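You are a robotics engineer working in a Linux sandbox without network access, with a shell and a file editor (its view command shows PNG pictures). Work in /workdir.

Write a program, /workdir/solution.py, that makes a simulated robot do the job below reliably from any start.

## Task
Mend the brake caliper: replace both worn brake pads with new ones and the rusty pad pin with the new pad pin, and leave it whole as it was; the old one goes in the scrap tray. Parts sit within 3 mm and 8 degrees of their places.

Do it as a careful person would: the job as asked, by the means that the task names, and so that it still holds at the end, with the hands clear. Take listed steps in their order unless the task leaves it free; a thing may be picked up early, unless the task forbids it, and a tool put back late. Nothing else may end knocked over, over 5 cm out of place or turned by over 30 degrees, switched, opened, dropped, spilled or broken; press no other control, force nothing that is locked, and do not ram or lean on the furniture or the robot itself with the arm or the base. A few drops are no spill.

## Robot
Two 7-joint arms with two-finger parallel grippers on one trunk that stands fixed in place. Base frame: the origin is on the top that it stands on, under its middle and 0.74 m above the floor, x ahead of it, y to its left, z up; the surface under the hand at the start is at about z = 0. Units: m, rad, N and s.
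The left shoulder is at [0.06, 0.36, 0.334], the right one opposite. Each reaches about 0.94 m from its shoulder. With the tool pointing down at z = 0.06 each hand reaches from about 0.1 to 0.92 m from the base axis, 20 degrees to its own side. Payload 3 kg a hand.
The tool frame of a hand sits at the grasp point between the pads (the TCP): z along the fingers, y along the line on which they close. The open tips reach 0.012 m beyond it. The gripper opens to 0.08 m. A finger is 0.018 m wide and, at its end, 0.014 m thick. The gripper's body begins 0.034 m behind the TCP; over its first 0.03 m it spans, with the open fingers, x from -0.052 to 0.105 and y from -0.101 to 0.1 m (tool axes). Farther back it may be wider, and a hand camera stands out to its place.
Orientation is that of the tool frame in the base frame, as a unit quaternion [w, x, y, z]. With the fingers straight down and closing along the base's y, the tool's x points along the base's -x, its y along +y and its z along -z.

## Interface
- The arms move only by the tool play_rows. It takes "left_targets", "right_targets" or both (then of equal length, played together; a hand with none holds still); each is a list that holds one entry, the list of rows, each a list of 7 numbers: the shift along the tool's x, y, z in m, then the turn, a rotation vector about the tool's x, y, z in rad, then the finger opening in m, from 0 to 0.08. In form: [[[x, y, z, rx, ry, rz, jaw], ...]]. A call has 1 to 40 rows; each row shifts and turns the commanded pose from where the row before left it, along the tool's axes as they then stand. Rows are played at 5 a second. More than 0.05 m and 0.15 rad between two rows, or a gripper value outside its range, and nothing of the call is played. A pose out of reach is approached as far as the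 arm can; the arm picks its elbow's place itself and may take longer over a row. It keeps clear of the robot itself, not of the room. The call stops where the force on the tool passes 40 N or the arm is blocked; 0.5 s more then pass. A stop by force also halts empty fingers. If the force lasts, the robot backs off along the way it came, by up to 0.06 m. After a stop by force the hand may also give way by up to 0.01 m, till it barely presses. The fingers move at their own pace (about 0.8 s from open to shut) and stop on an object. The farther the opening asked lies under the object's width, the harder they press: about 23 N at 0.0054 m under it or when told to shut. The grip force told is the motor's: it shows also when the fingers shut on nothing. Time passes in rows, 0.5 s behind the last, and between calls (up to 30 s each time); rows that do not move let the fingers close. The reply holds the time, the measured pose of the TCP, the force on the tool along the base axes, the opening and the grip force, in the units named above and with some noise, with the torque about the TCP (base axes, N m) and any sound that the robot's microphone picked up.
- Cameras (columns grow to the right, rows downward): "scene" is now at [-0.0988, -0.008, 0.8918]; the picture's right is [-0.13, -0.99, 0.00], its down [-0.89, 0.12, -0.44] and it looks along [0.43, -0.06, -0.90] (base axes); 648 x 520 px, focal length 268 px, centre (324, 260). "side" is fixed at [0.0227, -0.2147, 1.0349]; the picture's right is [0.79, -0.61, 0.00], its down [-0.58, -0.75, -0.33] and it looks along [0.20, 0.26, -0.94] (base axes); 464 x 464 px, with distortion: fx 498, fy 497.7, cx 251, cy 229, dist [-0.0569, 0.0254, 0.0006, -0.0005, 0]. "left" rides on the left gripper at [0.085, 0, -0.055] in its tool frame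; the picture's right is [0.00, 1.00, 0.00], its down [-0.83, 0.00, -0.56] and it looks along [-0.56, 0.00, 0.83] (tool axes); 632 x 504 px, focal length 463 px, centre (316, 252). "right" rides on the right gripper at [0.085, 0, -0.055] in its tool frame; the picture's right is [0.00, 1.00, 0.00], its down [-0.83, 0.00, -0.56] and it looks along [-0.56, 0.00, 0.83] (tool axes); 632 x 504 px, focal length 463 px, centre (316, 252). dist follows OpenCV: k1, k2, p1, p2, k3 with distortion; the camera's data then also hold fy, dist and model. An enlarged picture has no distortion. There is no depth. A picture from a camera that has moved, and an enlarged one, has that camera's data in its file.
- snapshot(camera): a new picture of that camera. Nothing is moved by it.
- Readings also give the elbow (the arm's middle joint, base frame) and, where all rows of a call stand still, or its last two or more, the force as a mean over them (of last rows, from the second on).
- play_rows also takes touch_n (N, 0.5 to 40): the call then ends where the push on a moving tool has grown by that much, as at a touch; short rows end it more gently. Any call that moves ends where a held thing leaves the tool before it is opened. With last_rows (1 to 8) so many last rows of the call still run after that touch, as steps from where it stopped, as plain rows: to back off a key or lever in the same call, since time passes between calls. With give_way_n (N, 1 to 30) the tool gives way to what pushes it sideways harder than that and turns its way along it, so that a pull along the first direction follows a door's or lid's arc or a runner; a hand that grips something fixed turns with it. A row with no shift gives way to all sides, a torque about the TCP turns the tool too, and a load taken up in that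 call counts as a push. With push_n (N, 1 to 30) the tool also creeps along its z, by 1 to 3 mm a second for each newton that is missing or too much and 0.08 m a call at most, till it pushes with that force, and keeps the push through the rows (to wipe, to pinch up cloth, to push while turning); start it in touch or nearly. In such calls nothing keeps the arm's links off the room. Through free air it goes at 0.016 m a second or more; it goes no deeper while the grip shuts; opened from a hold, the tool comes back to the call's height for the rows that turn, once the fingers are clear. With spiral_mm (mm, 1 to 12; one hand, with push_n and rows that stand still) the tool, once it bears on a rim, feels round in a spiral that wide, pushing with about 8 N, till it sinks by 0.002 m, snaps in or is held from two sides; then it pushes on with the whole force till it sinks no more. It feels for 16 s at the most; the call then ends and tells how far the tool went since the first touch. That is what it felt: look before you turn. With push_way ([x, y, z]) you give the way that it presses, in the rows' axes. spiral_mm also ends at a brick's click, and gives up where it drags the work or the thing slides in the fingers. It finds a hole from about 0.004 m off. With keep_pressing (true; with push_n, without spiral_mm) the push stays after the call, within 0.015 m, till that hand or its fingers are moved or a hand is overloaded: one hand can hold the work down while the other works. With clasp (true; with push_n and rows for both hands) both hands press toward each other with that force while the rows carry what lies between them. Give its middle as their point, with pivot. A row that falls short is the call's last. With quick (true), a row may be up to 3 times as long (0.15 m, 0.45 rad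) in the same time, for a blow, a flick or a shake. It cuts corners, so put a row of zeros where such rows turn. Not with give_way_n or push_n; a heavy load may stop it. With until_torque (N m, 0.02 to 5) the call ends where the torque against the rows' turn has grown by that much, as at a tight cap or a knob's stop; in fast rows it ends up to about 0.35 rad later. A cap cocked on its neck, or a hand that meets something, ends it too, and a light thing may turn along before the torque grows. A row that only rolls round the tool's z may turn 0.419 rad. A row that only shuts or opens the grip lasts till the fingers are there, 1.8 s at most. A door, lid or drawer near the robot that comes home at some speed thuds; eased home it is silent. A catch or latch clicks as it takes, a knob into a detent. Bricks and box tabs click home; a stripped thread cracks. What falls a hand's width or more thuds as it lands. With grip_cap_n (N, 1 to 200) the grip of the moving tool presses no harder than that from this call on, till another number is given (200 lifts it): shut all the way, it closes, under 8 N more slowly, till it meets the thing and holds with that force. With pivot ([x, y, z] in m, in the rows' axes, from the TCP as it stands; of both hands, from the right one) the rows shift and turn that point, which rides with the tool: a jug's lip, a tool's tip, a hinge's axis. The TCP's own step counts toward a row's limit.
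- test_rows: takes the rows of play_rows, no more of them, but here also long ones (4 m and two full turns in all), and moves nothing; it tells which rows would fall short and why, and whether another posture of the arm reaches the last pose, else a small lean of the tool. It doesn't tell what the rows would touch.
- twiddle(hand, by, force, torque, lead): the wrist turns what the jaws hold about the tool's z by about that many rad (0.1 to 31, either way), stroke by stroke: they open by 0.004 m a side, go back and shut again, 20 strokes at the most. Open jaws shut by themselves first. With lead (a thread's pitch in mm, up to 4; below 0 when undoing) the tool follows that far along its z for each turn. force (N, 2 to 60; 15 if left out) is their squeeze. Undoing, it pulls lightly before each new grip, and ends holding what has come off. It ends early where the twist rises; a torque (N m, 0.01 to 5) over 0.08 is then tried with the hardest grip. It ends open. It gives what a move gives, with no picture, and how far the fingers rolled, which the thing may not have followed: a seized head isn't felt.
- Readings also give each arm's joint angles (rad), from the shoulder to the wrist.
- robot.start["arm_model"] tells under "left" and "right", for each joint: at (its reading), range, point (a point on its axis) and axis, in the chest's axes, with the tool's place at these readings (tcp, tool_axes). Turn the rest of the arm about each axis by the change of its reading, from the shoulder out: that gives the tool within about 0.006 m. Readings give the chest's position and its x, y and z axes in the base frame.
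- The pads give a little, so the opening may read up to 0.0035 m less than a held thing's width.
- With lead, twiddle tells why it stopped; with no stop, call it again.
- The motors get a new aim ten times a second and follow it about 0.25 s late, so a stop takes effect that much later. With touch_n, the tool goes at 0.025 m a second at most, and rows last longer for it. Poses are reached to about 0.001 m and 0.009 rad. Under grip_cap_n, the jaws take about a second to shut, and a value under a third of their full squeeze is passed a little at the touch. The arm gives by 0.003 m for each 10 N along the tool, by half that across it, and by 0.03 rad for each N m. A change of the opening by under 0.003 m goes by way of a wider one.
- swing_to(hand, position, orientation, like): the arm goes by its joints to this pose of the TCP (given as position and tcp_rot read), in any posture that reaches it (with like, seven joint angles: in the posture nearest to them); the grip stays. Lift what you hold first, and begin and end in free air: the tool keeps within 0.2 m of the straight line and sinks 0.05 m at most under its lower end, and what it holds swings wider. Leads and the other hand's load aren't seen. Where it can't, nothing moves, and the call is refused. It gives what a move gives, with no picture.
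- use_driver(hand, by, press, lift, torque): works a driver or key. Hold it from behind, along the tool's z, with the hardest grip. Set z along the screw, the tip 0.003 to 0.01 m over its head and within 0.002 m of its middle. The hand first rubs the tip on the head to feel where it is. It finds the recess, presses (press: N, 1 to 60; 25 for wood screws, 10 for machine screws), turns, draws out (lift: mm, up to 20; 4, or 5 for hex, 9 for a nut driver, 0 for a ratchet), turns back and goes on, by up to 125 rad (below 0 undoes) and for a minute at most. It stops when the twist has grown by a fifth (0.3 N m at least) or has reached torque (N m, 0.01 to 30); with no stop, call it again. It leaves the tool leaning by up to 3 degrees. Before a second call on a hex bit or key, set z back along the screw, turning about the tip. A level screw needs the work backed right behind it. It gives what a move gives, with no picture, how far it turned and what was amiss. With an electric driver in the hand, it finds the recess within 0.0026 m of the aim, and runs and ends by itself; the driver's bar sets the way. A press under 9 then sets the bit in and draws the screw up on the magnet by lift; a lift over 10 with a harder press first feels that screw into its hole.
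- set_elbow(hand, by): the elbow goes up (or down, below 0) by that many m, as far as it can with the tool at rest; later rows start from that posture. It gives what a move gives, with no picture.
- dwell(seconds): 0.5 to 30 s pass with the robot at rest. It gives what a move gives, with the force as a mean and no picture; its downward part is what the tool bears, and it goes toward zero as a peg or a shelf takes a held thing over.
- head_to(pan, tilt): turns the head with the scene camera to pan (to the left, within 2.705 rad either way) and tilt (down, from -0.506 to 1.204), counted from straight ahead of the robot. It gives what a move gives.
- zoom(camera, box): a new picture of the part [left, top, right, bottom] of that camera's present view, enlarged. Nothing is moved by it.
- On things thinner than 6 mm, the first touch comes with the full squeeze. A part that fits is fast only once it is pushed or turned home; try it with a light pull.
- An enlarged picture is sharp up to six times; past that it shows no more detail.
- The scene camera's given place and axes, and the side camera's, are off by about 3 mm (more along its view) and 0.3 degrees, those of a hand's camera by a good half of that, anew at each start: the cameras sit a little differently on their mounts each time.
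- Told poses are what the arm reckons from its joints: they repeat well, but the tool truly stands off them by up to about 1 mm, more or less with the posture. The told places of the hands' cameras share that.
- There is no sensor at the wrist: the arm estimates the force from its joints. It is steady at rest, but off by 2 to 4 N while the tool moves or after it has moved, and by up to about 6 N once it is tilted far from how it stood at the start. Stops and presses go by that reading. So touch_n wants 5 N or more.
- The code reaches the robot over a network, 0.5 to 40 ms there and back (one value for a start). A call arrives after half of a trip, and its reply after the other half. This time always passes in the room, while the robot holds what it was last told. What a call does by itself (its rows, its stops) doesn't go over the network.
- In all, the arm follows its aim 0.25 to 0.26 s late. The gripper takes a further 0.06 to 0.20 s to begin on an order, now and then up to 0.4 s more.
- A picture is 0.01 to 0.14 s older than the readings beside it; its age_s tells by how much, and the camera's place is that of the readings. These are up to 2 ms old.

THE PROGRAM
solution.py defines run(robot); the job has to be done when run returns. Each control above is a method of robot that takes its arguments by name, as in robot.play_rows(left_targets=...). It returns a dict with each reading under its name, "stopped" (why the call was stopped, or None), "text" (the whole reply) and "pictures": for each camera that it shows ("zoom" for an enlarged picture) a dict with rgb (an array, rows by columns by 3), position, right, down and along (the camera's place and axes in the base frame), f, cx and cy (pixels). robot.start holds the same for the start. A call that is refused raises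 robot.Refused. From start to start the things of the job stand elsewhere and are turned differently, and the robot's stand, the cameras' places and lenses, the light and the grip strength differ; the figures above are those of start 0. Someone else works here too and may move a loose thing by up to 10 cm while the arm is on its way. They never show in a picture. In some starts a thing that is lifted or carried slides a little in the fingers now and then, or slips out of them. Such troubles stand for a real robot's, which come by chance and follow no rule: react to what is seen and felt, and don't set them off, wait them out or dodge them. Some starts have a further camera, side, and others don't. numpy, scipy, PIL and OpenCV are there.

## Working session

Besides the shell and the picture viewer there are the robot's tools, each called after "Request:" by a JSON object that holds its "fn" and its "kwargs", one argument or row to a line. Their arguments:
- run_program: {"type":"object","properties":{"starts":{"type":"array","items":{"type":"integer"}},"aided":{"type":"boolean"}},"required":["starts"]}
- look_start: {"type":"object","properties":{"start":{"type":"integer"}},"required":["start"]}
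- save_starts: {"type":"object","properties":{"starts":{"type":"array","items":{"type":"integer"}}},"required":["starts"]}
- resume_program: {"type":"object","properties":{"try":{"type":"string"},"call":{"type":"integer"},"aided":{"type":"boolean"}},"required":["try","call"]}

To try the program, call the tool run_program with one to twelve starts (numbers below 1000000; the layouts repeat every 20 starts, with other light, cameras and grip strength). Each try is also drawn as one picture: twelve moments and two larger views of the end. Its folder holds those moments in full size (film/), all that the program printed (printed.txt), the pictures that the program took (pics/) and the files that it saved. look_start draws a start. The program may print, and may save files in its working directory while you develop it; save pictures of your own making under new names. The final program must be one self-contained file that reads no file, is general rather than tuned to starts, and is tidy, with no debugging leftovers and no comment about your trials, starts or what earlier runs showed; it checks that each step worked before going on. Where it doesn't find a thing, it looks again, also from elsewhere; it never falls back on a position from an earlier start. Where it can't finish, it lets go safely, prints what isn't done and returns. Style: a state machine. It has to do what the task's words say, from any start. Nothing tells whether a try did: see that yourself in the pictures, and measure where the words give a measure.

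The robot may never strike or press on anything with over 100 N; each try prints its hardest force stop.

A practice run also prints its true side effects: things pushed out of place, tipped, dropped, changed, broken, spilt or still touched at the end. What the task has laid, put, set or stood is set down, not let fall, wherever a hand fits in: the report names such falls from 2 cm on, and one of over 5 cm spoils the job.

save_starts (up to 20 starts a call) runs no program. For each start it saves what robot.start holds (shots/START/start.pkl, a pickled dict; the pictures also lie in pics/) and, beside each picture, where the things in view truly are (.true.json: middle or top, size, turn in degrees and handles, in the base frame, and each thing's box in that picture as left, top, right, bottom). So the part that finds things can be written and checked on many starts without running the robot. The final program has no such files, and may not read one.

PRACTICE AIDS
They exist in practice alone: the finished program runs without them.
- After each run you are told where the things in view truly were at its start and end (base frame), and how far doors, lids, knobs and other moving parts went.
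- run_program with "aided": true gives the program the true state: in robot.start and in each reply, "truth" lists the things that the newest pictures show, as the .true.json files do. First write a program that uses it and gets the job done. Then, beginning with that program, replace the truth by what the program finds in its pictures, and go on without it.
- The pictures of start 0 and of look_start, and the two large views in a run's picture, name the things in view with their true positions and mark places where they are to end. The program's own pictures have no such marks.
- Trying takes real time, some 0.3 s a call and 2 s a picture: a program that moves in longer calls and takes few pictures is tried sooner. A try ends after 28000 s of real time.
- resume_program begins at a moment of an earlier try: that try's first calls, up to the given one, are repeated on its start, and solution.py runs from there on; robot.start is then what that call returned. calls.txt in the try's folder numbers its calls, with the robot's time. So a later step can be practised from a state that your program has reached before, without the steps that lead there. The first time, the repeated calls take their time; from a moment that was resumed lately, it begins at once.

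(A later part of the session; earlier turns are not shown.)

```bash
cd /workdir && cat src/50_bench.py src/60_plans.py
```

```text
# ------------------------------------------------------------------------------------ the bench

LEAST_MATCH = {CALIPER: 0.3, HOLDER: 0.38, TRAY: 0.42, LEAFLET: 0.5, RACK: 0.42, PAD: 0.33, PIN: 0.35}
SURE_MATCH = {PAD: 0.45, PIN: 0.5}      # for a part that might be anywhere
STANDING_DOUBT = (5, 5, 2, 0.15, 0.15, 3)
SEATED_DOUBT = (3, 3, 2, 3, 5, 3)
LOOSE_DOUBT = (8, 8, 8, 10, 10, 10)
GUESS_DOUBT = (3, 3, 3, 12, 12, 12)
HELD_DOUBTS = {PAD: ((2, 1, 2, 1, 5, 2), (5, 1.5, 5, 3, 14, 4), (10, 3, 10, 6, 28, 8)),
               PIN: ((2, 1, 2, 0.1, 0.3, 1), (5, 1, 4, 0.1, 10, 3), (10, 2, 8, 0.1, 25, 5))}
FLOORS = {CALIPER: 8.0, HOLDER: 11.6, TRAY: TRAY_FLOOR}


def attitudes(model, flat):
    """The ways in which a fallen part may be turned: lying flat, or else leaning on something."""
    if model is PIN:
        leans = [turn(y=angle) for angle in ((-PIN_SLOPE,) if flat else (-55, -30, 30, 55))]
    else:
        tilts = [(0, 0)] if flat else [*circle(30, 6), *circle(60, 8), *circle(85, 4)]
        leans = [turn(*tilt) @ turn(y=90 * side) for tilt in tilts for side in SIDES]
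    return [turn(z=yaw) @ lean for lean in leans for yaw in range(0, 360, 6 if flat else 12)]


class Bench:
    """The things of the job, and where they were last seen."""

    def __init__(self):
        self.caliper = caliper = Thing("the caliper", CALIPER)
        self.holder = holder = Thing("the holder of the new parts", HOLDER)
        self.tray = Thing("the scrap tray", TRAY)
        self.obstacles = [Thing("the leaflet", LEAFLET), Thing("the wire rack", RACK)]
        self.fixtures = [caliper, holder, self.tray]
        self.parts = [      # in the order of the work
            Part("the rusty pin", PIN, None, caliper, PIN_SEAT),
            Part("the first worn pad", PAD, None, caliper, PAD_SEATS[0]),
            Part("the second worn pad", PAD, None, caliper, PAD_SEATS[1]),
            Part("the first new pad", PAD, None, holder, PAD_SLOTS[1], PAD_SEATS),
            Part("the second new pad", PAD, None, holder, PAD_SLOTS[0], PAD_SEATS),
            Part("the new pin", PIN, None, holder, PIN_CRADLE, (PIN_SEAT,))]
        self.things = [Thing("the robot", TRUNK, np.eye(4)), *self.obstacles, *self.fixtures, *self.parts]

    def others(self, *apart):
        return [thing for thing in self.things if thing.pose is not None and thing not in apart]

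    def bearer(self, part):
        """The fixture in or over which the part is."""
        for fixture in self.fixtures:
            if part.pose is not None and fixture.pose is not None:
                middle = place(inv(fixture.pose), [part.middle])
                if within(middle[:, :2], fixture.model.corners[:, :2], 0)[0]:
                    return fixture
        return None

    def riders(self, thing):
        return [part for part in self.parts if self.bearer(part) is thing]

    def depth_in_bore(self, pin_pose):
        """How far the tip of a pin is inside the caliper's bore; zero for a pin elsewhere."""
        head, tip = place(inv(self.caliper.pose @ PIN_SEAT) @ pin_pose, [(0, 0, 0), (-PIN_LENGTH, 0, 0)])
        return max(2 - tip[0], 0) if norm(tip[1:]) < 5 and head[0] > max(-4, tip[0] + 40) else 0.0

    def sits_in(self, part, seat):
        offset = inv(self.caliper.pose @ seat) @ part.pose
        play = (1.2, 2.5, 2.5) if part.model is PIN else (3.5, 2.5, 2.8)
        return offset[0, 0] > 0.98 and (np.abs(offset[:3, 3]) < play).all()

    def free_seats(self, pad):
        return [seat for seat in pad.seats
                if not any(other.model is PAD and self.sits_in(other, seat) for other in self.others(pad))]

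    def is_done(self, part):
        if part.pose is None:
            return False
        if part.seats:
            return any(self.sits_in(part, seat) for seat in part.seats)
        return self.bearer(part) is self.tray and part.middle[2] < TRAY_RIM - 2

    def note(self, thing, pose):
        """Takes a new pose for the thing; what rides on it goes along."""
        if thing in self.fixtures:
            pose = shift(*pose[:3, 3]) @ turn(z=heading(pose))
        if thing.pose is not None:
            if thing in (self.caliper, self.tray) and norm(rotation_between(thing.pose, pose)) > 90:
                pose = pose @ turn(z=180)
            for part in self.riders(thing):
                part.pose = pose @ inv(thing.pose) @ part.pose
        thing.pose = rolled_upright(pose) if thing.model is PIN else pose

    def sighting(self, thing, pose, pictures, doubt):
        return fit(thing.model, pose, pictures, doubt, self.others(thing))

    def either_face(self, part, pose, pictures, doubt):
        """The sighting of a part near a pose; a pad is also tried with its lining on the other side."""
        poses = [pose] if part.model is PIN else [pose, pose @ turn(z=180)]
        return max((self.sighting(part, each, pictures, doubt) for each in poses), key=lambda each: each.merit)

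    def confirm(self, thing, pictures, doubt):
        """Looks for the thing near its noted pose, and notes it anew if it is there."""
        sighting = self.sighting(thing, thing.pose, pictures, doubt)
        if sighting.weight < LEAST_MATCH[thing.model] or sighting.in_view < 0.3:
            return False
        self.note(thing, sighting.pose)
        return True

    def hunt_fixture(self, thing, arm, spot, radius):
        """Looks for a standing thing within a radius of a spot, and notes it if it is there."""
        model, sought = thing.model, RACK_FOOT if thing.model is RACK else thing.model
        standing = model.resting(np.eye(4), 0)
        middle = np.array([*spot[:2], place(standing, [sought.middle])[0, 2]])
        cell = sought.radius / 45
        picture = arm.picture(middle, radius + model.radius)
        guesses = EdgeMap(picture, middle, radius + model.radius, cell).likely_poses(
            sought, [standing @ turn(z=angle) for angle in range(0, 360, 5)], max(8, radius // 14))
        hiders = self.others(thing, *self.riders(thing))
        best = max((fit(model, guess, [picture], (3 * cell, 3 * cell, 1, 0.3, 0.3, 4), hiders) for guess in guesses),
                   key=lambda sighting: sighting.merit, default=None)
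        if best is None:
            return False
        if picture.focal < 2 * norm(picture.pose[:3, 3] - middle):
            picture = arm.picture(place(best.pose, [model.middle])[0], 1.2 * model.radius)
            best = fit(model, best.pose, [picture], STANDING_DOUBT, hiders)
        if best.weight < LEAST_MATCH[model] or best.in_view < 0.5:
            return False
        self.note(thing, best.pose)
        return True

    def nests(self, part):
        """The poses in which the caliper or the holder would hold the part."""
        if part.model is PIN:
            return [self.holder.pose @ PIN_CRADLE, *(self.caliper.pose @ PIN_SEAT @ shift(x) for x in range(0, 45, 4))]
        return [fixture.pose @ berth @ about for about in (np.eye(4), shift(-5) @ turn(z=180))
                for fixture, berths in ((self.caliper, PAD_SEATS), (self.holder, PAD_SLOTS)) for berth in berths]

    def is_taken(self, part, pose, eye):
        """Whether, seen from the eye, the part would be right where another of its kind is known to be."""
        sight = unit(place(pose, [part.model.middle])[0] - eye)
        return any(other.model is part.model and norm(np.cross(other.middle - eye, sight)) < 5
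                   for other in self.others(part))

    def hunt_part(self, part, arm, spot, flat):
        """The best sighting of a part around a spot, and the enlarged picture that it was made in."""
        model, cell = part.model, 0.9
        picture = arm.picture(spot, 190)
        guesses = self.nests(part)
        for middle, radius in ((spot + 8 * UP, 180), (self.caliper.pose[:3, 3], 80)):
            poses = [model.resting(attitude, middle[2]) for attitude in attitudes(model, flat)]
            guesses += EdgeMap(picture, middle + 6 * UP, radius, cell).likely_poses(model, poses, radius // 8)
        sightings = [self.sighting(part, guess, [picture], GUESS_DOUBT) for guess in guesses]
        closer = []
        for sighting in sorted(sightings, key=lambda each: -each.merit):
            if len(closer) < 5 and not self.is_taken(part, sighting.pose, picture.pose[:3, 3]):
                middle = place(sighting.pose, [model.middle])[0]
                zoom = next((zoom for _, zoom, centre in closer if norm(centre - middle) < 10), None)
                zoom = zoom or arm.picture(middle, model.radius + 10)
                closer.append((self.either_face(part, sighting.pose, [zoom], GUESS_DOUBT), zoom, middle))
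        return max(closer, key=lambda entry: entry[0].merit)[:2]

    def hidden_share(self, points, eye):
        return np.mean(np.any([thing.covers(points, eye) for thing in self.others()], axis=0))

    def grounded(self, part):
        """The pose of a part that lies about on the table or a floor, set right down on that."""
        bearer = self.bearer(part)
        resting = part.model.resting(part.pose, FLOORS[bearer.model] if bearer else 0)
        return resting if distance(resting, part.pose) < 2.5 else part.pose

    def room(self, points, limit):
        """The least gap between the points and any thing, up to the limit."""
        return min(thing.gap(points, limit) for thing in self.others())

    def bare_spots(self, overview):
        """Spots on the table where the overview shows nothing but the mat, and where no thing has come since."""
        shares = cv2.blur(overview.rgb.astype(np.float32) + 1, (5, 5))
        shares /= shares.sum(-1, keepdims=True)
        grid = np.array([(x, y, 0.0) for x in range(180, 451, 30) for y in range(-330, 331, 30)])

        def tints(points):
            columns, rows = overview.pixels(points).round().astype(int).T
            return shares[rows, columns]

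        mat = np.median(tints(grid[overview.shows(grid)]), axis=0)
        patch = np.array([(x, y, 0.0) for radius in (12, 28, 44) for x, y in circle(radius, 16)])
        return [spot for spot in grid
                if overview.shows(spot + patch).all() and norm(tints(spot + patch) - mat, axis=1).max() < 0.04
                and self.room(spot + patch + (0, 0, 4), 20) >= 20]


# ------------------------------------------------------------------------------------- planning

MOST_SLANT = 62.0
PIN_STANDOFF = PIN_LENGTH + 5


def shortfall(margin, needed, wanted):
    """From 0 where a margin is as wanted to 1 where it is just as needed; below that infinite."""
    return max(wanted - margin, 0) / (wanted - needed) if margin >= needed else np.inf


@dataclass(eq=False)
class Plan:
    """One way for an arm to do a step."""
    arm: Arm
    tools: list                 # the tool's poses at the place of work
    width: float                # of what is between the fingers
    cost: float
    way: np.ndarray             # the direction from which the hand comes and in which it leaves
    grip: Grip = None
    laid: list = ()             # the poses that a part takes while it is laid down
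    seat: np.ndarray = None     # the pose in the caliper at which a part is let go
    onward: "Plan" = None       # the step after this one, which has to be possible as well
    opening: float = None       # the widest for which there is room

    def __post_init__(self):
        roll = abs(self.arm.posture(self.tools[-1])[2])
        self.cost += slant(self.tools[-1]) / 15 + 3 * shortfall(180 - roll, 20, 55)
        self.cost += self.onward.cost if self.onward else 0

    def crowding(self, bench, *checks, slack=0.0):
        """The cost of how near points come to things; a check is points, gaps needed and wanted, and a weight."""
        cost = 0.0
        for points, needed, wanted, weight in checks:
            if cost < np.inf:
                points = np.reshape(points, (-1, 3))
                gap = min(points[:, 2].min(), bench.room(points, wanted), self.arm.neighbour.gap(points, wanted))
                cost += weight * shortfall(gap + slack, needed, wanted)
        return cost

    def hindrance(self, bench, slack=0.0):
        """The cost of tight spots on the way in and at the place of work; infinite where there is no room."""
        tools = [self.tools[-1], *(backed(self.tools[0], self.way, back) for back in (0, 12, 30, 60, 100, 150, 210, 290))]
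        if distance(self.tools[0], self.tools[-1]) > 5:
            tools += [backed(self.tools[-1], self.way, back) for back in (20, 50, 100, 160, 290)]
        tools = np.array(tools)
        for spare, risk in ((12, 0.0), (6, 1.5)):
            self.opening = min(self.width + spare, 80.0)
            cost = risk + self.crowding(bench, (place(tools, finger_skin(self.opening)), 0.1, 1, 0.5), slack=slack)
            if cost < np.inf:
                break
        if self.laid and cost < np.inf:
            footprint = place(np.array(self.laid), points_along(self.arm.load.model.edges, 6)[0])
            footprint[..., 2] = footprint[..., 2].min() + 7
            cost += self.crowding(bench, (footprint, 2.5, 5, 2.5))
        if cost < np.inf:
            cost += self.crowding(bench, (place(tools, HAND_SKIN), 4, 20, 4), slack=2 * slack)
        if cost < np.inf:
            bones = np.array([self.arm.bones(tool) for tool in tools])
            spans = norm(bones[:, 0] - self.arm.shoulder, axis=1)
            cost += 8 * shortfall(spans.min(), 130, 300) + 3 * shortfall(720 - spans.max(), 5, 70)
            cost += self.crowding(bench, (bones, 45, 80, 4), slack=8 * slack)
        return cost + (self.onward.hindrance(bench, slack) if self.onward and cost < np.inf else 0)

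    def resembles(self, other):
        apart = np.abs(self.tools[0] - other.tools[0])
        return self.arm is other.arm and apart[:, :3].max() < 0.2 and apart.max() < 10

    def route(self, bench, start):
        """The lowest route with room from a pose to where the way in begins; empty if there is none."""
        for height in (TRAVEL_HEIGHT, 400, 500):
            route = self.arm.route(start, backed(self.tools[0], self.way), height)
            tools = np.array(route[1:-2])
            if self.crowding(bench, (place(tools, finger_skin(80)), 30, 31, 1), (place(tools, HAND_SKIN), 10, 11, 1),
                             ([self.arm.bones(tool) for tool in tools], 45, 46, 1)) < np.inf:
                return route
        return []

    def path(self, bench, start):
        """All the poses from a pose on, with those of the step after; empty if there is no route."""
        route, leaving = self.route(bench, start), backed(self.tools[-1], self.way)
        sequel = self.onward.path(bench, leaving) if self.onward else [leaving]
        return route and sequel and [*route, self.tools[0], self.tools[-1], leaving, *sequel]


def cheapest(plans, *surcharges):
    """The plans with their whole costs, cheapest first. A surcharge is worked out only when it may matter."""
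    queue = [(plan.cost, number, 0, plan) for number, plan in enumerate(plans)]
    heapq.heapify(queue)
    while queue and queue[0][0] < np.inf:
        cost, number, paid, plan = heapq.heappop(queue)
        if paid == len(surcharges):
            yield cost, plan
        else:
            heapq.heappush(queue, (cost + surcharges[paid](plan), number, paid + 1, plan))


def ways_in(tool):
    """Directions from which the hand may come to a pose, with their costs."""
    yield UP, 0.0
    if slant(tool) > 10:
        yield unit(UP - tool[:3, 2]), 0.5
        yield -tool[:3, 2], 1.0


def lookouts(arm, eye, target, rolls):
    """Plans to hold the camera at the eye, with the target in the free upper part of its picture."""
    camera = shift(*eye) @ turn(*tipped(-UP, np.subtract(target, eye))) @ DOWN
    for roll in rolls:
        tool = camera @ turn(z=roll) @ turn(x=-15 if arm.load else -4) @ inv(arm.mount)
        yield Plan(arm, [tool], 80.0, norm(rotation_between(arm.aim, tool)) / 90, UP)


def vantages(spot):
    """Eyes and spots on the table to look at, in ever wider rings around a spot."""
    for aside, outward in (([(0, 0)], 0), (circle(150, 4), 0.4), (circle(240, 6), 1)):
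        for offset in aside:
            eye = np.clip(spot[:2] + offset, (150, -380), (440, 380))
            yield np.append(eye, 480), np.append(spot[:2] + np.multiply(offset, outward), 0)


def fittings(arm, bench, part, grip, held):
    """Plans to bring a part that is held so to a free seat in the caliper."""
    if not grip.proper:
        return
    if part.model is PIN:
        choices = [(PIN_SEAT @ turn(x=roll), (PIN_STANDOFF, 1.5), 0.0) for roll in (0, -20, 20)]
        held = squared(held)
    else:
        choices = [(seat @ shift(z=height), (0,), height / 3) for seat in bench.free_seats(part) for height in (0, 6)]
    for seat, stations, cost in choices:
        tools = [bench.caliper.pose @ seat @ shift(x) @ inv(held) for x in stations]
        if slant(tools[0]) < MOST_SLANT:
            yield Plan(arm, tools, grip.width, cost, UP, seat=seat)


def cost_to_reach_into(arm, bench, tray):
    plans = [Plan(arm, [spot @ shift(z=20) @ turn(z=yaw) @ DOWN], TAB_WIDTH, 0.0, UP)
             for spot, _ in tray_spots(tray, PAD) for yaw in range(0, 360, 45)]
    return np.mean(sorted(min(plan.cost + plan.hindrance(bench), 10) for plan in plans)[:8])


def pickings(arm, bench, part, proper_only=False):
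    """Plans to pick a part up; those from which it gets to its place easily cost less."""
    depth = bench.depth_in_bore(part.pose) if part.model is PIN else 0
    guided = depth > 0 or part.model is PAD and part.pose[2, 2] > 0.95
    scrapping = 0 if part.seats else cost_to_reach_into(arm, bench, bench.tray)
    for grip in GRIPS[part.model]:
        tool = part.pose @ grip.pose
        if slant(tool) > MOST_SLANT or proper_only and (grip.cost > 1.5 or not grip.proper):
            continue
        if place(tool, HAND_SKIN)[:, 2].min() < 4 or place(tool, finger_skin(grip.width))[:, 2].min() < 0:
            continue
        tools = [tool, shift(*bench.caliper.pose[:3, 0] * depth) @ tool]
        if part.seats:
            sequels = [(None, 12.0)] + [(plan, 0.0) for plan in fittings(arm, bench, part, grip, inv(grip.pose))]
        else:
            sequels = [(None, scrapping)]
        for (way, detour), (onward, delay) in itertools.product([(UP, 0.0)] if guided else ways_in(tool), sequels):
            yield Plan(arm, tools, grip.width, grip.cost + detour + delay, way, grip, onward=onward)


def hinging(load, pitch, lean):
    """Poses of tool and pad while the pad, with its foot on the ground, hinges in the fingers to a lean."""
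    hinge = place(load.pose, [PAD_HINGE])[0]
    tools, poses = [], []
    for angle in np.linspace(0, lean - pitch - lean_in_hand(load), 7):
        held = shift(*hinge) @ turn(y=angle) @ shift(*-hinge) @ load.pose
        pose = DOWN @ turn(y=pitch) @ held
        poses.append(PAD.resting(shift(*-place(pose, [(0, 0, -PAD_FOOT)])[0]) @ pose, -0.7))
        tools.append(poses[-1] @ inv(held))
    return tools, poses


def lean_in_hand(pad):
    """How far the foot of a held pad has swung toward the camera."""
    return np.degrees(np.arctan2(-pad.pose[0, 2], -pad.pose[2, 2]))


def toppled(model, pose):
    """The pose in which a part ends that is let go while it leans on its lowest point."""
    axis, corners = pose[:3, 0], place(pose, model.corners)
    aim = UP * axis[2] if model is PAD else unit(axis * (1, 1, 0)) + UP * np.radians(PIN_SLOPE)
    lowest = corners[corners[:, 2].argmin()]
    return model.resting(shift(*lowest) @ turn(*tipped(axis, aim)) @ shift(*-lowest) @ pose, 0)


def ways_to_lay(load, grip):
    """Ways to lay a held part flat near the origin: the poses of the tool and of the part, and a cost."""
    if load.model is PAD and grip.proper:
        for side, pitch in itertools.product(SIDES, (20, 12, 0)):
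            if 10 < pitch + side * lean_in_hand(load) < 70:
                yield *hinging(load, side * pitch, side * 76), (20 - pitch) / 10 + (side < 0)
    axis = (DOWN @ load.pose)[:3, 0]
    for aim in [axis * (1, 1, 0)] if load.model is PIN else [UP, -UP]:
        levelling = tipped(axis, aim)
        for angle in {min(norm(levelling), limit) for limit in (0, 15, 30, 45) if norm(levelling) - limit < 65}:
            for roll in (0, -20, 20) if load.model is PIN else (0,):
                pose = load.model.resting(turn(*unit(levelling) * angle) @ DOWN @ load.pose @ turn(x=roll), 0.3)
                yield [pose @ inv(load.pose)], [pose], (norm(levelling) - angle) / 8


def layings(arm, grip, spots):
    """Plans to lay the held part at each spot (a pose and a cost), with the hand turned every way."""
    ways = [(tools, [*poses, toppled(arm.load.model, poses[-1])], cost)
            for tools, poses, cost in ways_to_lay(arm.load, grip)]
    for (tools, poses, cost), (spot, remoteness), yaw in itertools.product(ways, spots, range(0, 360, 30)):
        frame = spot @ turn(z=yaw) @ shift(*-place(poses[-1], [arm.load.model.middle])[0, :2])
        yield Plan(arm, [frame @ tool for tool in tools], grip.width, cost + remoteness + (yaw % 90 > 0), UP,
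                   laid=[frame @ pose for pose in poses])


def prospect(arms, bench, part, pose):
    """How much harder than usual it would be to go on with a part that lies so."""
    part.pose = pose
    plans = [plan for arm in arms for plan in pickings(arm, bench, part, proper_only=True)
             if plan.onward or not part.seats]
    cost, _ = next(cheapest(plans, lambda plan: plan.hindrance(bench)), (np.inf, None))
    part.pose = None
    return np.clip(cost - (12 if part.model is PAD else 6), 0, 6)


def tray_spots(tray, model):
    """Spots in the tray; those that leave the most room for the other parts cost least."""
    best = (34, 0) if model is PIN else (24, 38)
    for x, y in itertools.product((-best[0], 0, best[0]), (-38, 0, 38)):
        yield tray.pose @ shift(x, y, TRAY_FLOOR), norm(np.abs((x, y)) - best) / 15
```

```bash
cd /workdir && cat src/70_job.py
```

```text
# -------------------------------------------------------------------------------------- the job

class State(Enum):
    SURVEY = auto()         # calibrate the cameras and look over the bench
    TAKE_STOCK = auto()     # see which way the caliper faces and where the parts sit
    CHOOSE = auto()         # decide what is to be done next
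    SEARCH = auto()         # look for a missing thing from several sides
    APPROACH = auto()       # bring a hand over the part and look at it closely
    GRASP = auto()
    DRAW_OUT = auto()       # take the part clear and see how it sits in the fingers
    SCRAP = auto()
    FIT_PAD = auto()
    FIT_PIN = auto()
    SET_ASIDE = auto()      # lay a part on the table to take it anew
    INSPECT = auto()        # look over the finished work
    GIVE_UP = auto()
    LEAVE = auto()
    END = auto()


OVERVIEW_EYE, BENCH_MIDDLE = np.array([330.0, 0.0, 700.0]), np.array([350.0, 0.0, 0.0])
BENCH_BACK = np.array([(500.0, y, 0.0) for y in (0, -220, 220)])
HOVER = 60.0
MOST_SETBACKS = 9
MOST_STATES = 400
MOST_TESTS = 60
HINGE_GRIP, PAD_PUSH, PIN_PUSH = 6.0, 14.0, 26.0            # N
PROBES = ((0, 0), (0, -2), (0, 2), (1.8, 0), (-1.8, 0))     # where the pin's tip feels for the bore, in turn


class Job:
    """The state machine. Each state is the method of its name, which gives the next state."""

    def __init__(self, robot):
        self.arms = [Arm(robot, "right"), Arm(robot, "left")]
        self.bench = Bench()
        self.part = self.bench.parts[0]
        self.plan = None                    # of the latest pick
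        self.attempt, self.failures = None, []      # the latest plan, and those that came to grief
        self.probes = itertools.cycle(PROBES)
        self.overview = None
        self.missing, self.last_seen = None, {}
        self.stock_taken = self.inspected = False

    def run(self):
        state = State.SURVEY
        for count in itertools.count():
            if count == MOST_STATES:
                state = State.GIVE_UP
            try:
                state = getattr(self, state.name.lower())()
            except Trouble as trouble:
                state = self.after_trouble(state, trouble)
            if state is State.END:
                return

    def after_trouble(self, state, trouble):
        print(f"{state.name}, {self.part.name}: {trouble}")
        self.part.setbacks += 1
        if isinstance(trouble, Slipped):
            self.last_seen[self.part] = self.arm.tool[:3, 3]
            self.arm.load = None
        elif self.attempt:
            self.failures.append(self.attempt)
        if state is State.GIVE_UP:
            return State.LEAVE
        if self.part.setbacks > MOST_SETBACKS:
            return State.GIVE_UP
        return State.DRAW_OUT if self.arm.load else State.CHOOSE

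    # Helpers of the states

    def best_plan(self, plans, *surcharges):
        """The cheapest of the plans that has room and is in reach. Its arm takes over; the other is parked."""
        self.attempt = None
        self.arm.withdraw()
        at_work = self.arm
        ranking = cheapest(plans, lambda plan: (plan.arm is not at_work) + 1.5 * sum(map(plan.resembles, self.failures)),
                           lambda plan: plan.hindrance(self.bench), *surcharges)
        for _, plan in itertools.islice(ranking, MOST_TESTS):
            if plan.arm is not self.arm:
                self.arm.park()
                self.arm = plan.arm
            self.arm.unpark()
            path = plan.path(self.bench, self.arm.aim)
            if path and self.arm.reaches(path):
                self.attempt = plan
                return plan
        raise NoRoom("no hand has room for it")

    def go_in(self, plan, short=0.0):
        """Brings the hand to this far before the plan's first pose."""
        self.arm.move(*plan.route(self.bench, self.arm.aim), pace=FAST)
        self.arm.way_out = plan.way
        self.arm.move(backed(plan.tools[0], plan.way, short))
        self.arm.settle()

    def look_from(self, eye, target, rolls=range(0, 360, 30), same_arm=False):
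        arms = [self.arm] if same_arm or self.arm.load else self.arms
        plan = self.best_plan(plan for arm in arms for plan in lookouts(arm, eye, target, rolls))
        if not self.arm.load:
            self.arm.opening = 80.0
        self.go_in(plan)

    def look_over(self, fixture):
        """Looks down on a fixture and finds it anew, as it may have been moved."""
        away = unit((fixture.middle - self.bench.caliper.middle) * (1, 1, 0))
        self.look_from(fixture.middle * (1, 1, 0) + 30 * away + (0, 0, 400), fixture.middle)
        return self.bench.hunt_fixture(fixture, self.arm, fixture.middle, 110)

    def confirm(self, thing, doubt):
        return self.bench.confirm(thing, [self.arm.picture(thing.middle, thing.model.radius + 12)], doubt)

    def miss(self, thing):
        """Leads to the search for a thing that is not where it was."""
        if thing.pose is not None:
            self.last_seen[thing] = thing.middle
        if thing in self.bench.parts:
            thing.pose = None
        self.missing = thing
        return State.SEARCH

    def find_part(self, part, spot):
        """Looks for a part around a spot. What looks like it has to do so from a second side as well."""
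        finds = [self.bench.hunt_part(part, self.arm, spot, flat=True)]
        if finds[0][0].weight < SURE_MATCH[part.model] + 0.08:
            finds.append(self.bench.hunt_part(part, self.arm, spot, flat=False))
        sighting, first = max(finds, key=lambda find: find[0].merit)
        if sighting.weight < SURE_MATCH[part.model] - 0.05:
            return False
        middle, corners = place(sighting.pose, [part.model.middle])[0], place(sighting.pose, part.model.corners)
        eyes = [eye for eye, _ in vantages(middle) if 100 < norm(eye - first.pose[:3, 3]) < 260]
        self.look_from(min(eyes, key=lambda eye: self.bench.hidden_share(corners, eye)), middle, same_arm=True)
        second = self.arm.picture(middle, part.model.radius + 20)
        sighting = self.bench.either_face(part, sighting.pose, [first, second], LOOSE_DOUBT)
        if sighting.weight < SURE_MATCH[part.model]:
            return False
        self.bench.note(part, sighting.pose)
        return True

    def see_load(self):
        """Sees how the part sits in the fingers now."""
        arm, load = self.arm, self.arm.load
        picture = arm.picture(place(arm.tool, [load.middle])[0], load.model.radius + 8, past_load=False)
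        sightings = [fit(load.model, arm.tool @ load.pose, [picture], doubt) for doubt in HELD_DOUBTS[load.model]]
        best = max(sighting.weight for sighting in sightings)
        sighting = next(sighting for sighting in sightings if sighting.weight > best - 0.02)
        if sighting.weight < LEAST_MATCH[load.model]:
            return False
        load.pose = inv(arm.tool) @ sighting.pose
        return True

    def plan_to_fit(self):
        """Sees the caliper with the hand that holds the part, and plans the fit; None if the grip does not allow it."""
        self.look_over(self.bench.caliper)
        self.see_load()
        with contextlib.suppress(NoRoom):
            return self.best_plan(fittings(self.arm, self.bench, self.part, self.plan.grip, self.arm.load.pose))
        return None

    def check_place(self, fixture, doubt):
        """Looks whether the part has stayed where it was put."""
        if not self.look_over(fixture):
            return self.miss(fixture)
        return State.CHOOSE if self.confirm(self.part, doubt) else self.miss(self.part)

    def let_go(self, plan, pose):
        """Opens the fingers; the part is expected to come to rest in that pose."""
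        self.bench.note(self.part, pose)
        self.arm.open(plan.opening)

    def lay_down(self, plan):
        """From over its spot: sets the part on the ground, lets a pad hinge down flat, and lets go."""
        arm = self.arm
        arm.move(backed(plan.tools[0], UP, 35))
        if arm.feel(plan.tools[0]) and distance(arm.tool, plan.tools[0]) > 15:
            raise Trouble("something is in the way where it was to lie")
        if len(plan.tools) > 1:
            arm.squeeze(HINGE_GRIP)
            arm.move(*plan.tools[1:], pace=GENTLE)
        self.let_go(plan, plan.laid[-1])
        arm.withdraw()

    def table_spots(self):
        spots = self.bench.bare_spots(self.overview)
        costs = [norm((spot - self.bench.caliper.middle)[:2]) / 100 + abs(spot[1]) / 100 for spot in spots]
        return [(shift(*spots[index]), costs[index]) for index in np.argsort(costs)[:40]]

    # The states

    def survey(self):
        for arm in self.arms:
            arm.calibrate()
            if arm is not self.arm:
                arm.park()
        self.look_from(OVERVIEW_EYE, BENCH_MIDDLE, rolls=(90, 270))
        self.overview = self.arm.picture()
        for fixture in self.bench.fixtures:
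            self.bench.hunt_fixture(fixture, self.arm, BENCH_MIDDLE, 330)
        for obstacle, spot in itertools.product(self.bench.obstacles, BENCH_BACK):
            if obstacle.pose is None:
                self.look_from(OVERVIEW_EYE + spot * (0, 0.5, 0), spot, rolls=(90, 270))
                self.bench.hunt_fixture(obstacle, self.arm, spot, 330)
        return State.CHOOSE

    def take_stock(self):
        caliper, rusty_pin = self.bench.caliper, self.bench.parts[0]
        aside = np.append(circle(20, 7)[self.part.setbacks % 7] * self.part.setbacks, 240)
        self.look_from(caliper.middle + aside, caliper.middle)
        pictures = [self.arm.picture(caliper.middle, CALIPER.radius)]
        if not self.bench.confirm(caliper, pictures, STANDING_DOUBT):
            return self.miss(caliper)
        poses = [caliper.pose, caliper.pose @ turn(z=180)]
        matches = [self.bench.sighting(rusty_pin, pose @ PIN_SEAT, pictures, (2, 1, 1, 1, 1, 1)).match for pose in poses]
        if max(matches) < 1.3 * min(matches):
            raise Trouble("it is not clear on which side its head is")
        caliper.pose = poses[np.argmax(matches)]
        for part in self.bench.parts:
            part.pose = part.source.pose @ part.berth
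        self.stock_taken = True
        return State.CHOOSE

    def choose(self):
        if self.overview is None:
            return State.SURVEY
        for fixture in self.bench.fixtures:
            if fixture.pose is None:
                return self.miss(fixture)
        if not self.stock_taken:
            return State.TAKE_STOCK
        if self.arm.load:
            if not self.part.seats:
                return State.SCRAP
            return State.FIT_PIN if self.part.model is PIN else State.FIT_PAD
        for part in self.bench.parts:
            if not self.bench.is_done(part):
                self.part, self.inspected = part, False
                return self.miss(part) if part.pose is None else State.APPROACH
        return State.LEAVE if self.inspected else State.INSPECT

    def search(self):
        thing, bench = self.missing, self.bench
        if thing in bench.parts:
            for fixture in (bench.holder, bench.tray):
                if not self.look_over(fixture):
                    return self.miss(fixture)
        for eye, spot in vantages(self.last_seen.get(thing, BENCH_MIDDLE)):
            with contextlib.suppress(NoRoom):
                self.look_from(eye, spot)
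                if self.find_part(thing, spot) if thing in bench.parts else bench.hunt_fixture(thing, self.arm, spot, 170):
                    return State.CHOOSE
        print(f"SEARCH: {thing.name} is nowhere to be seen")
        return State.GIVE_UP

    def approach(self):
        part, bearer = self.part, self.bench.bearer(self.part)
        part.pose = self.bench.grounded(part)
        self.plan = self.best_plan(plan for arm in self.arms for plan in pickings(arm, self.bench, part))
        self.arm.opening = max(self.plan.opening, 36.0)
        self.go_in(self.plan, HOVER)
        if bearer in (self.bench.caliper, self.bench.holder) and not self.confirm(bearer, STANDING_DOUBT):
            return self.miss(bearer)
        hidden = part.model is PIN and self.bench.depth_in_bore(part.pose) > 0
        if not hidden and not self.confirm(part, SEATED_DOUBT if bearer is part.source else LOOSE_DOUBT):
            return self.miss(part)
        part.pose = self.bench.grounded(part)
        planned, tool = self.plan.tools[0], part.pose @ self.plan.grip.pose
        self.plan.tools = [tool]
        if distance(planned, tool) > 8 or self.plan.hindrance(self.bench, slack=1.0) == np.inf:
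            raise Trouble("it does not lie as it seemed to")
        return State.GRASP

    def grasp(self):
        arm, part, grip = self.arm, self.part, self.plan.grip
        tool = self.plan.tools[0]
        arm.opening = self.plan.opening
        arm.move(backed(tool, self.plan.way, HOVER - 5), backed(tool, self.plan.way, 30))
        if arm.feel(tool) and distance(arm.tool, tool) > 2.5:
            self.miss(part)
            raise Trouble("the fingers met something on their way to it")
        arm.squeeze()
        if not grip.width - 3.5 < arm.gap < grip.width + 1.5:
            arm.open(self.plan.opening)
            self.miss(part)
            raise Trouble("the fingers did not close on it as they should")
        held = inv(arm.tool) @ part.pose
        arm.load, part.pose = Thing(part.name, part.model, squared(held) if part.model is PIN else held), None
        return State.DRAW_OUT

    def draw_out(self):
        arm = self.arm
        depth = self.bench.depth_in_bore(arm.tool @ arm.load.pose) if self.part.model is PIN else 0
        if depth > 0:
            arm.move(shift(*self.bench.caliper.pose[:3, 0] * (depth + 8)) @ arm.aim, pace=GENTLE)
        else:
            arm.move(backed(arm.aim, arm.way_out, 40), pace=GENTLE)
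        arm.withdraw()
        arm.settle()
        self.see_load()
        return State.CHOOSE

    def scrap(self):
        arm, tray, grip = self.arm, self.bench.tray, self.plan.grip
        if not self.look_over(tray):
            return self.miss(tray)
        self.see_load()
        try:
            plan = self.best_plan(layings(arm, grip, tray_spots(tray, self.part.model)))
        except NoRoom:
            return State.SET_ASIDE
        self.go_in(plan, HOVER)
        sighting = self.bench.sighting(tray, tray.pose, [arm.picture()], STANDING_DOUBT)
        if sighting.in_view > 0.15 and (sighting.match < 0.3 or distance(sighting.pose, tray.pose) > 8):
            raise Trouble("the scrap tray has been moved")
        self.lay_down(plan)
        return self.check_place(tray, (12, 8, 8, 10, 20, 10))

    def fit_pad(self):
        arm, part, caliper = self.arm, self.part, self.bench.caliper
        plan = self.plan_to_fit()
        if plan is None:
            return State.SET_ASIDE
        self.go_in(plan, 75)
        self.confirm(caliper, STANDING_DOUBT)
        if not self.see_load():
            raise Trouble("it is not seen clearly in the fingers")

        def tool(inward, height):
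            return caliper.pose @ plan.seat @ shift(-inward, 0, height - plan.seat[2, 3]) @ inv(arm.load.pose)

        # The foot enters well clear of the housing's edge, then moves out so that the lining passes the disc.
        arm.move(tool(2, 70), tool(2, 58), pace=GENTLE)
        arm.settle()
        arm.feel(tool(2, 54), tool(2, 31), tool(-0.6, 29), tool(-0.6, 22), tool(0, 16), tool(0, plan.seat[2, 3] - 1),
                 force=PAD_PUSH)
        if distance(arm.tool, tool(0, 0)) > 12:
            raise Trouble("it caught on its way into the caliper")
        self.let_go(plan, tool(0, 0.5) @ arm.load.pose)
        arm.move(backed(arm.aim, UP, 20), pace=GENTLE)
        return self.check_place(caliper, SEATED_DOUBT)

    def fit_pin(self):
        arm, caliper = self.arm, self.bench.caliper
        plan = self.plan_to_fit()
        if plan is None:
            return State.SET_ASIDE
        probe = np.array(next(self.probes))

        def tool(outward, aside=probe):
            return caliper.pose @ shift(outward, *aside) @ plan.seat @ inv(squared(arm.load.pose))

        self.go_in(plan, 80)
        arm.move(backed(plan.tools[-1], UP, 50))
        arm.settle()
        self.confirm(caliper, STANDING_DOUBT)
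        arm.move(backed(tool(PIN_STANDOFF + 8), UP, 40), tool(PIN_STANDOFF + 8))
        arm.settle()
        if not self.see_load():
            raise Trouble("it is not seen clearly in the fingers")
        arm.move(tool(PIN_STANDOFF + 4), tool(PIN_STANDOFF), pace=GENTLE)
        arm.settle()
        if arm.feel(tool(PIN_STANDOFF - 2), tool(PIN_LENGTH - 6), pace=CREEPING, force=10):
            raise Trouble("its tip missed the bore")
        if arm.feel(tool(18, probe / 2), force=15) or arm.feel(tool(10, probe / 2), pace=CREEPING, force=15):
            raise Trouble("it caught on its way through the pads")
        arm.feel(tool(-4, probe / 2), pace=CREEPING, force=PIN_PUSH)
        self.let_go(plan, arm.tool @ arm.load.pose)
        arm.move(backed(arm.aim, UP, 15), pace=GENTLE)
        return self.check_place(caliper, SEATED_DOUBT)

    def set_aside(self):
        plan = self.best_plan(layings(self.arm, self.plan.grip, self.table_spots()),
                              lambda plan: prospect(self.arms, self.bench, self.part, plan.laid[-1]))
        self.go_in(plan, 35)
        self.lay_down(plan)
        return self.miss(self.part)

    def inspect(self):
        self.inspected = True
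        for fixture, doubt in ((self.bench.caliper, SEATED_DOUBT), (self.bench.tray, LOOSE_DOUBT)):
            if not self.look_over(fixture):
                return self.miss(fixture)
            for part in self.bench.riders(fixture):
                if not self.confirm(part, doubt):
                    return self.miss(part)
        return State.CHOOSE

    def give_up(self):
        if self.arm.load:
            self.set_aside()
        return State.LEAVE

    def leave(self):
        try:
            self.arm.park()
        except Trouble as trouble:
            print(f"The hand could not be parked: {trouble}")
        undone = [f"{part.name} is not in {'its seat' if part.seats else 'the scrap tray'}"
                  for part in self.bench.parts if not self.bench.is_done(part)]
        print("Not done: " + "; ".join(undone) + "." if undone else
              "Done: the new pads and the new pin are in the caliper, the old ones in the scrap tray.")
        return State.END


def run(robot):
    Job(robot).run()
```

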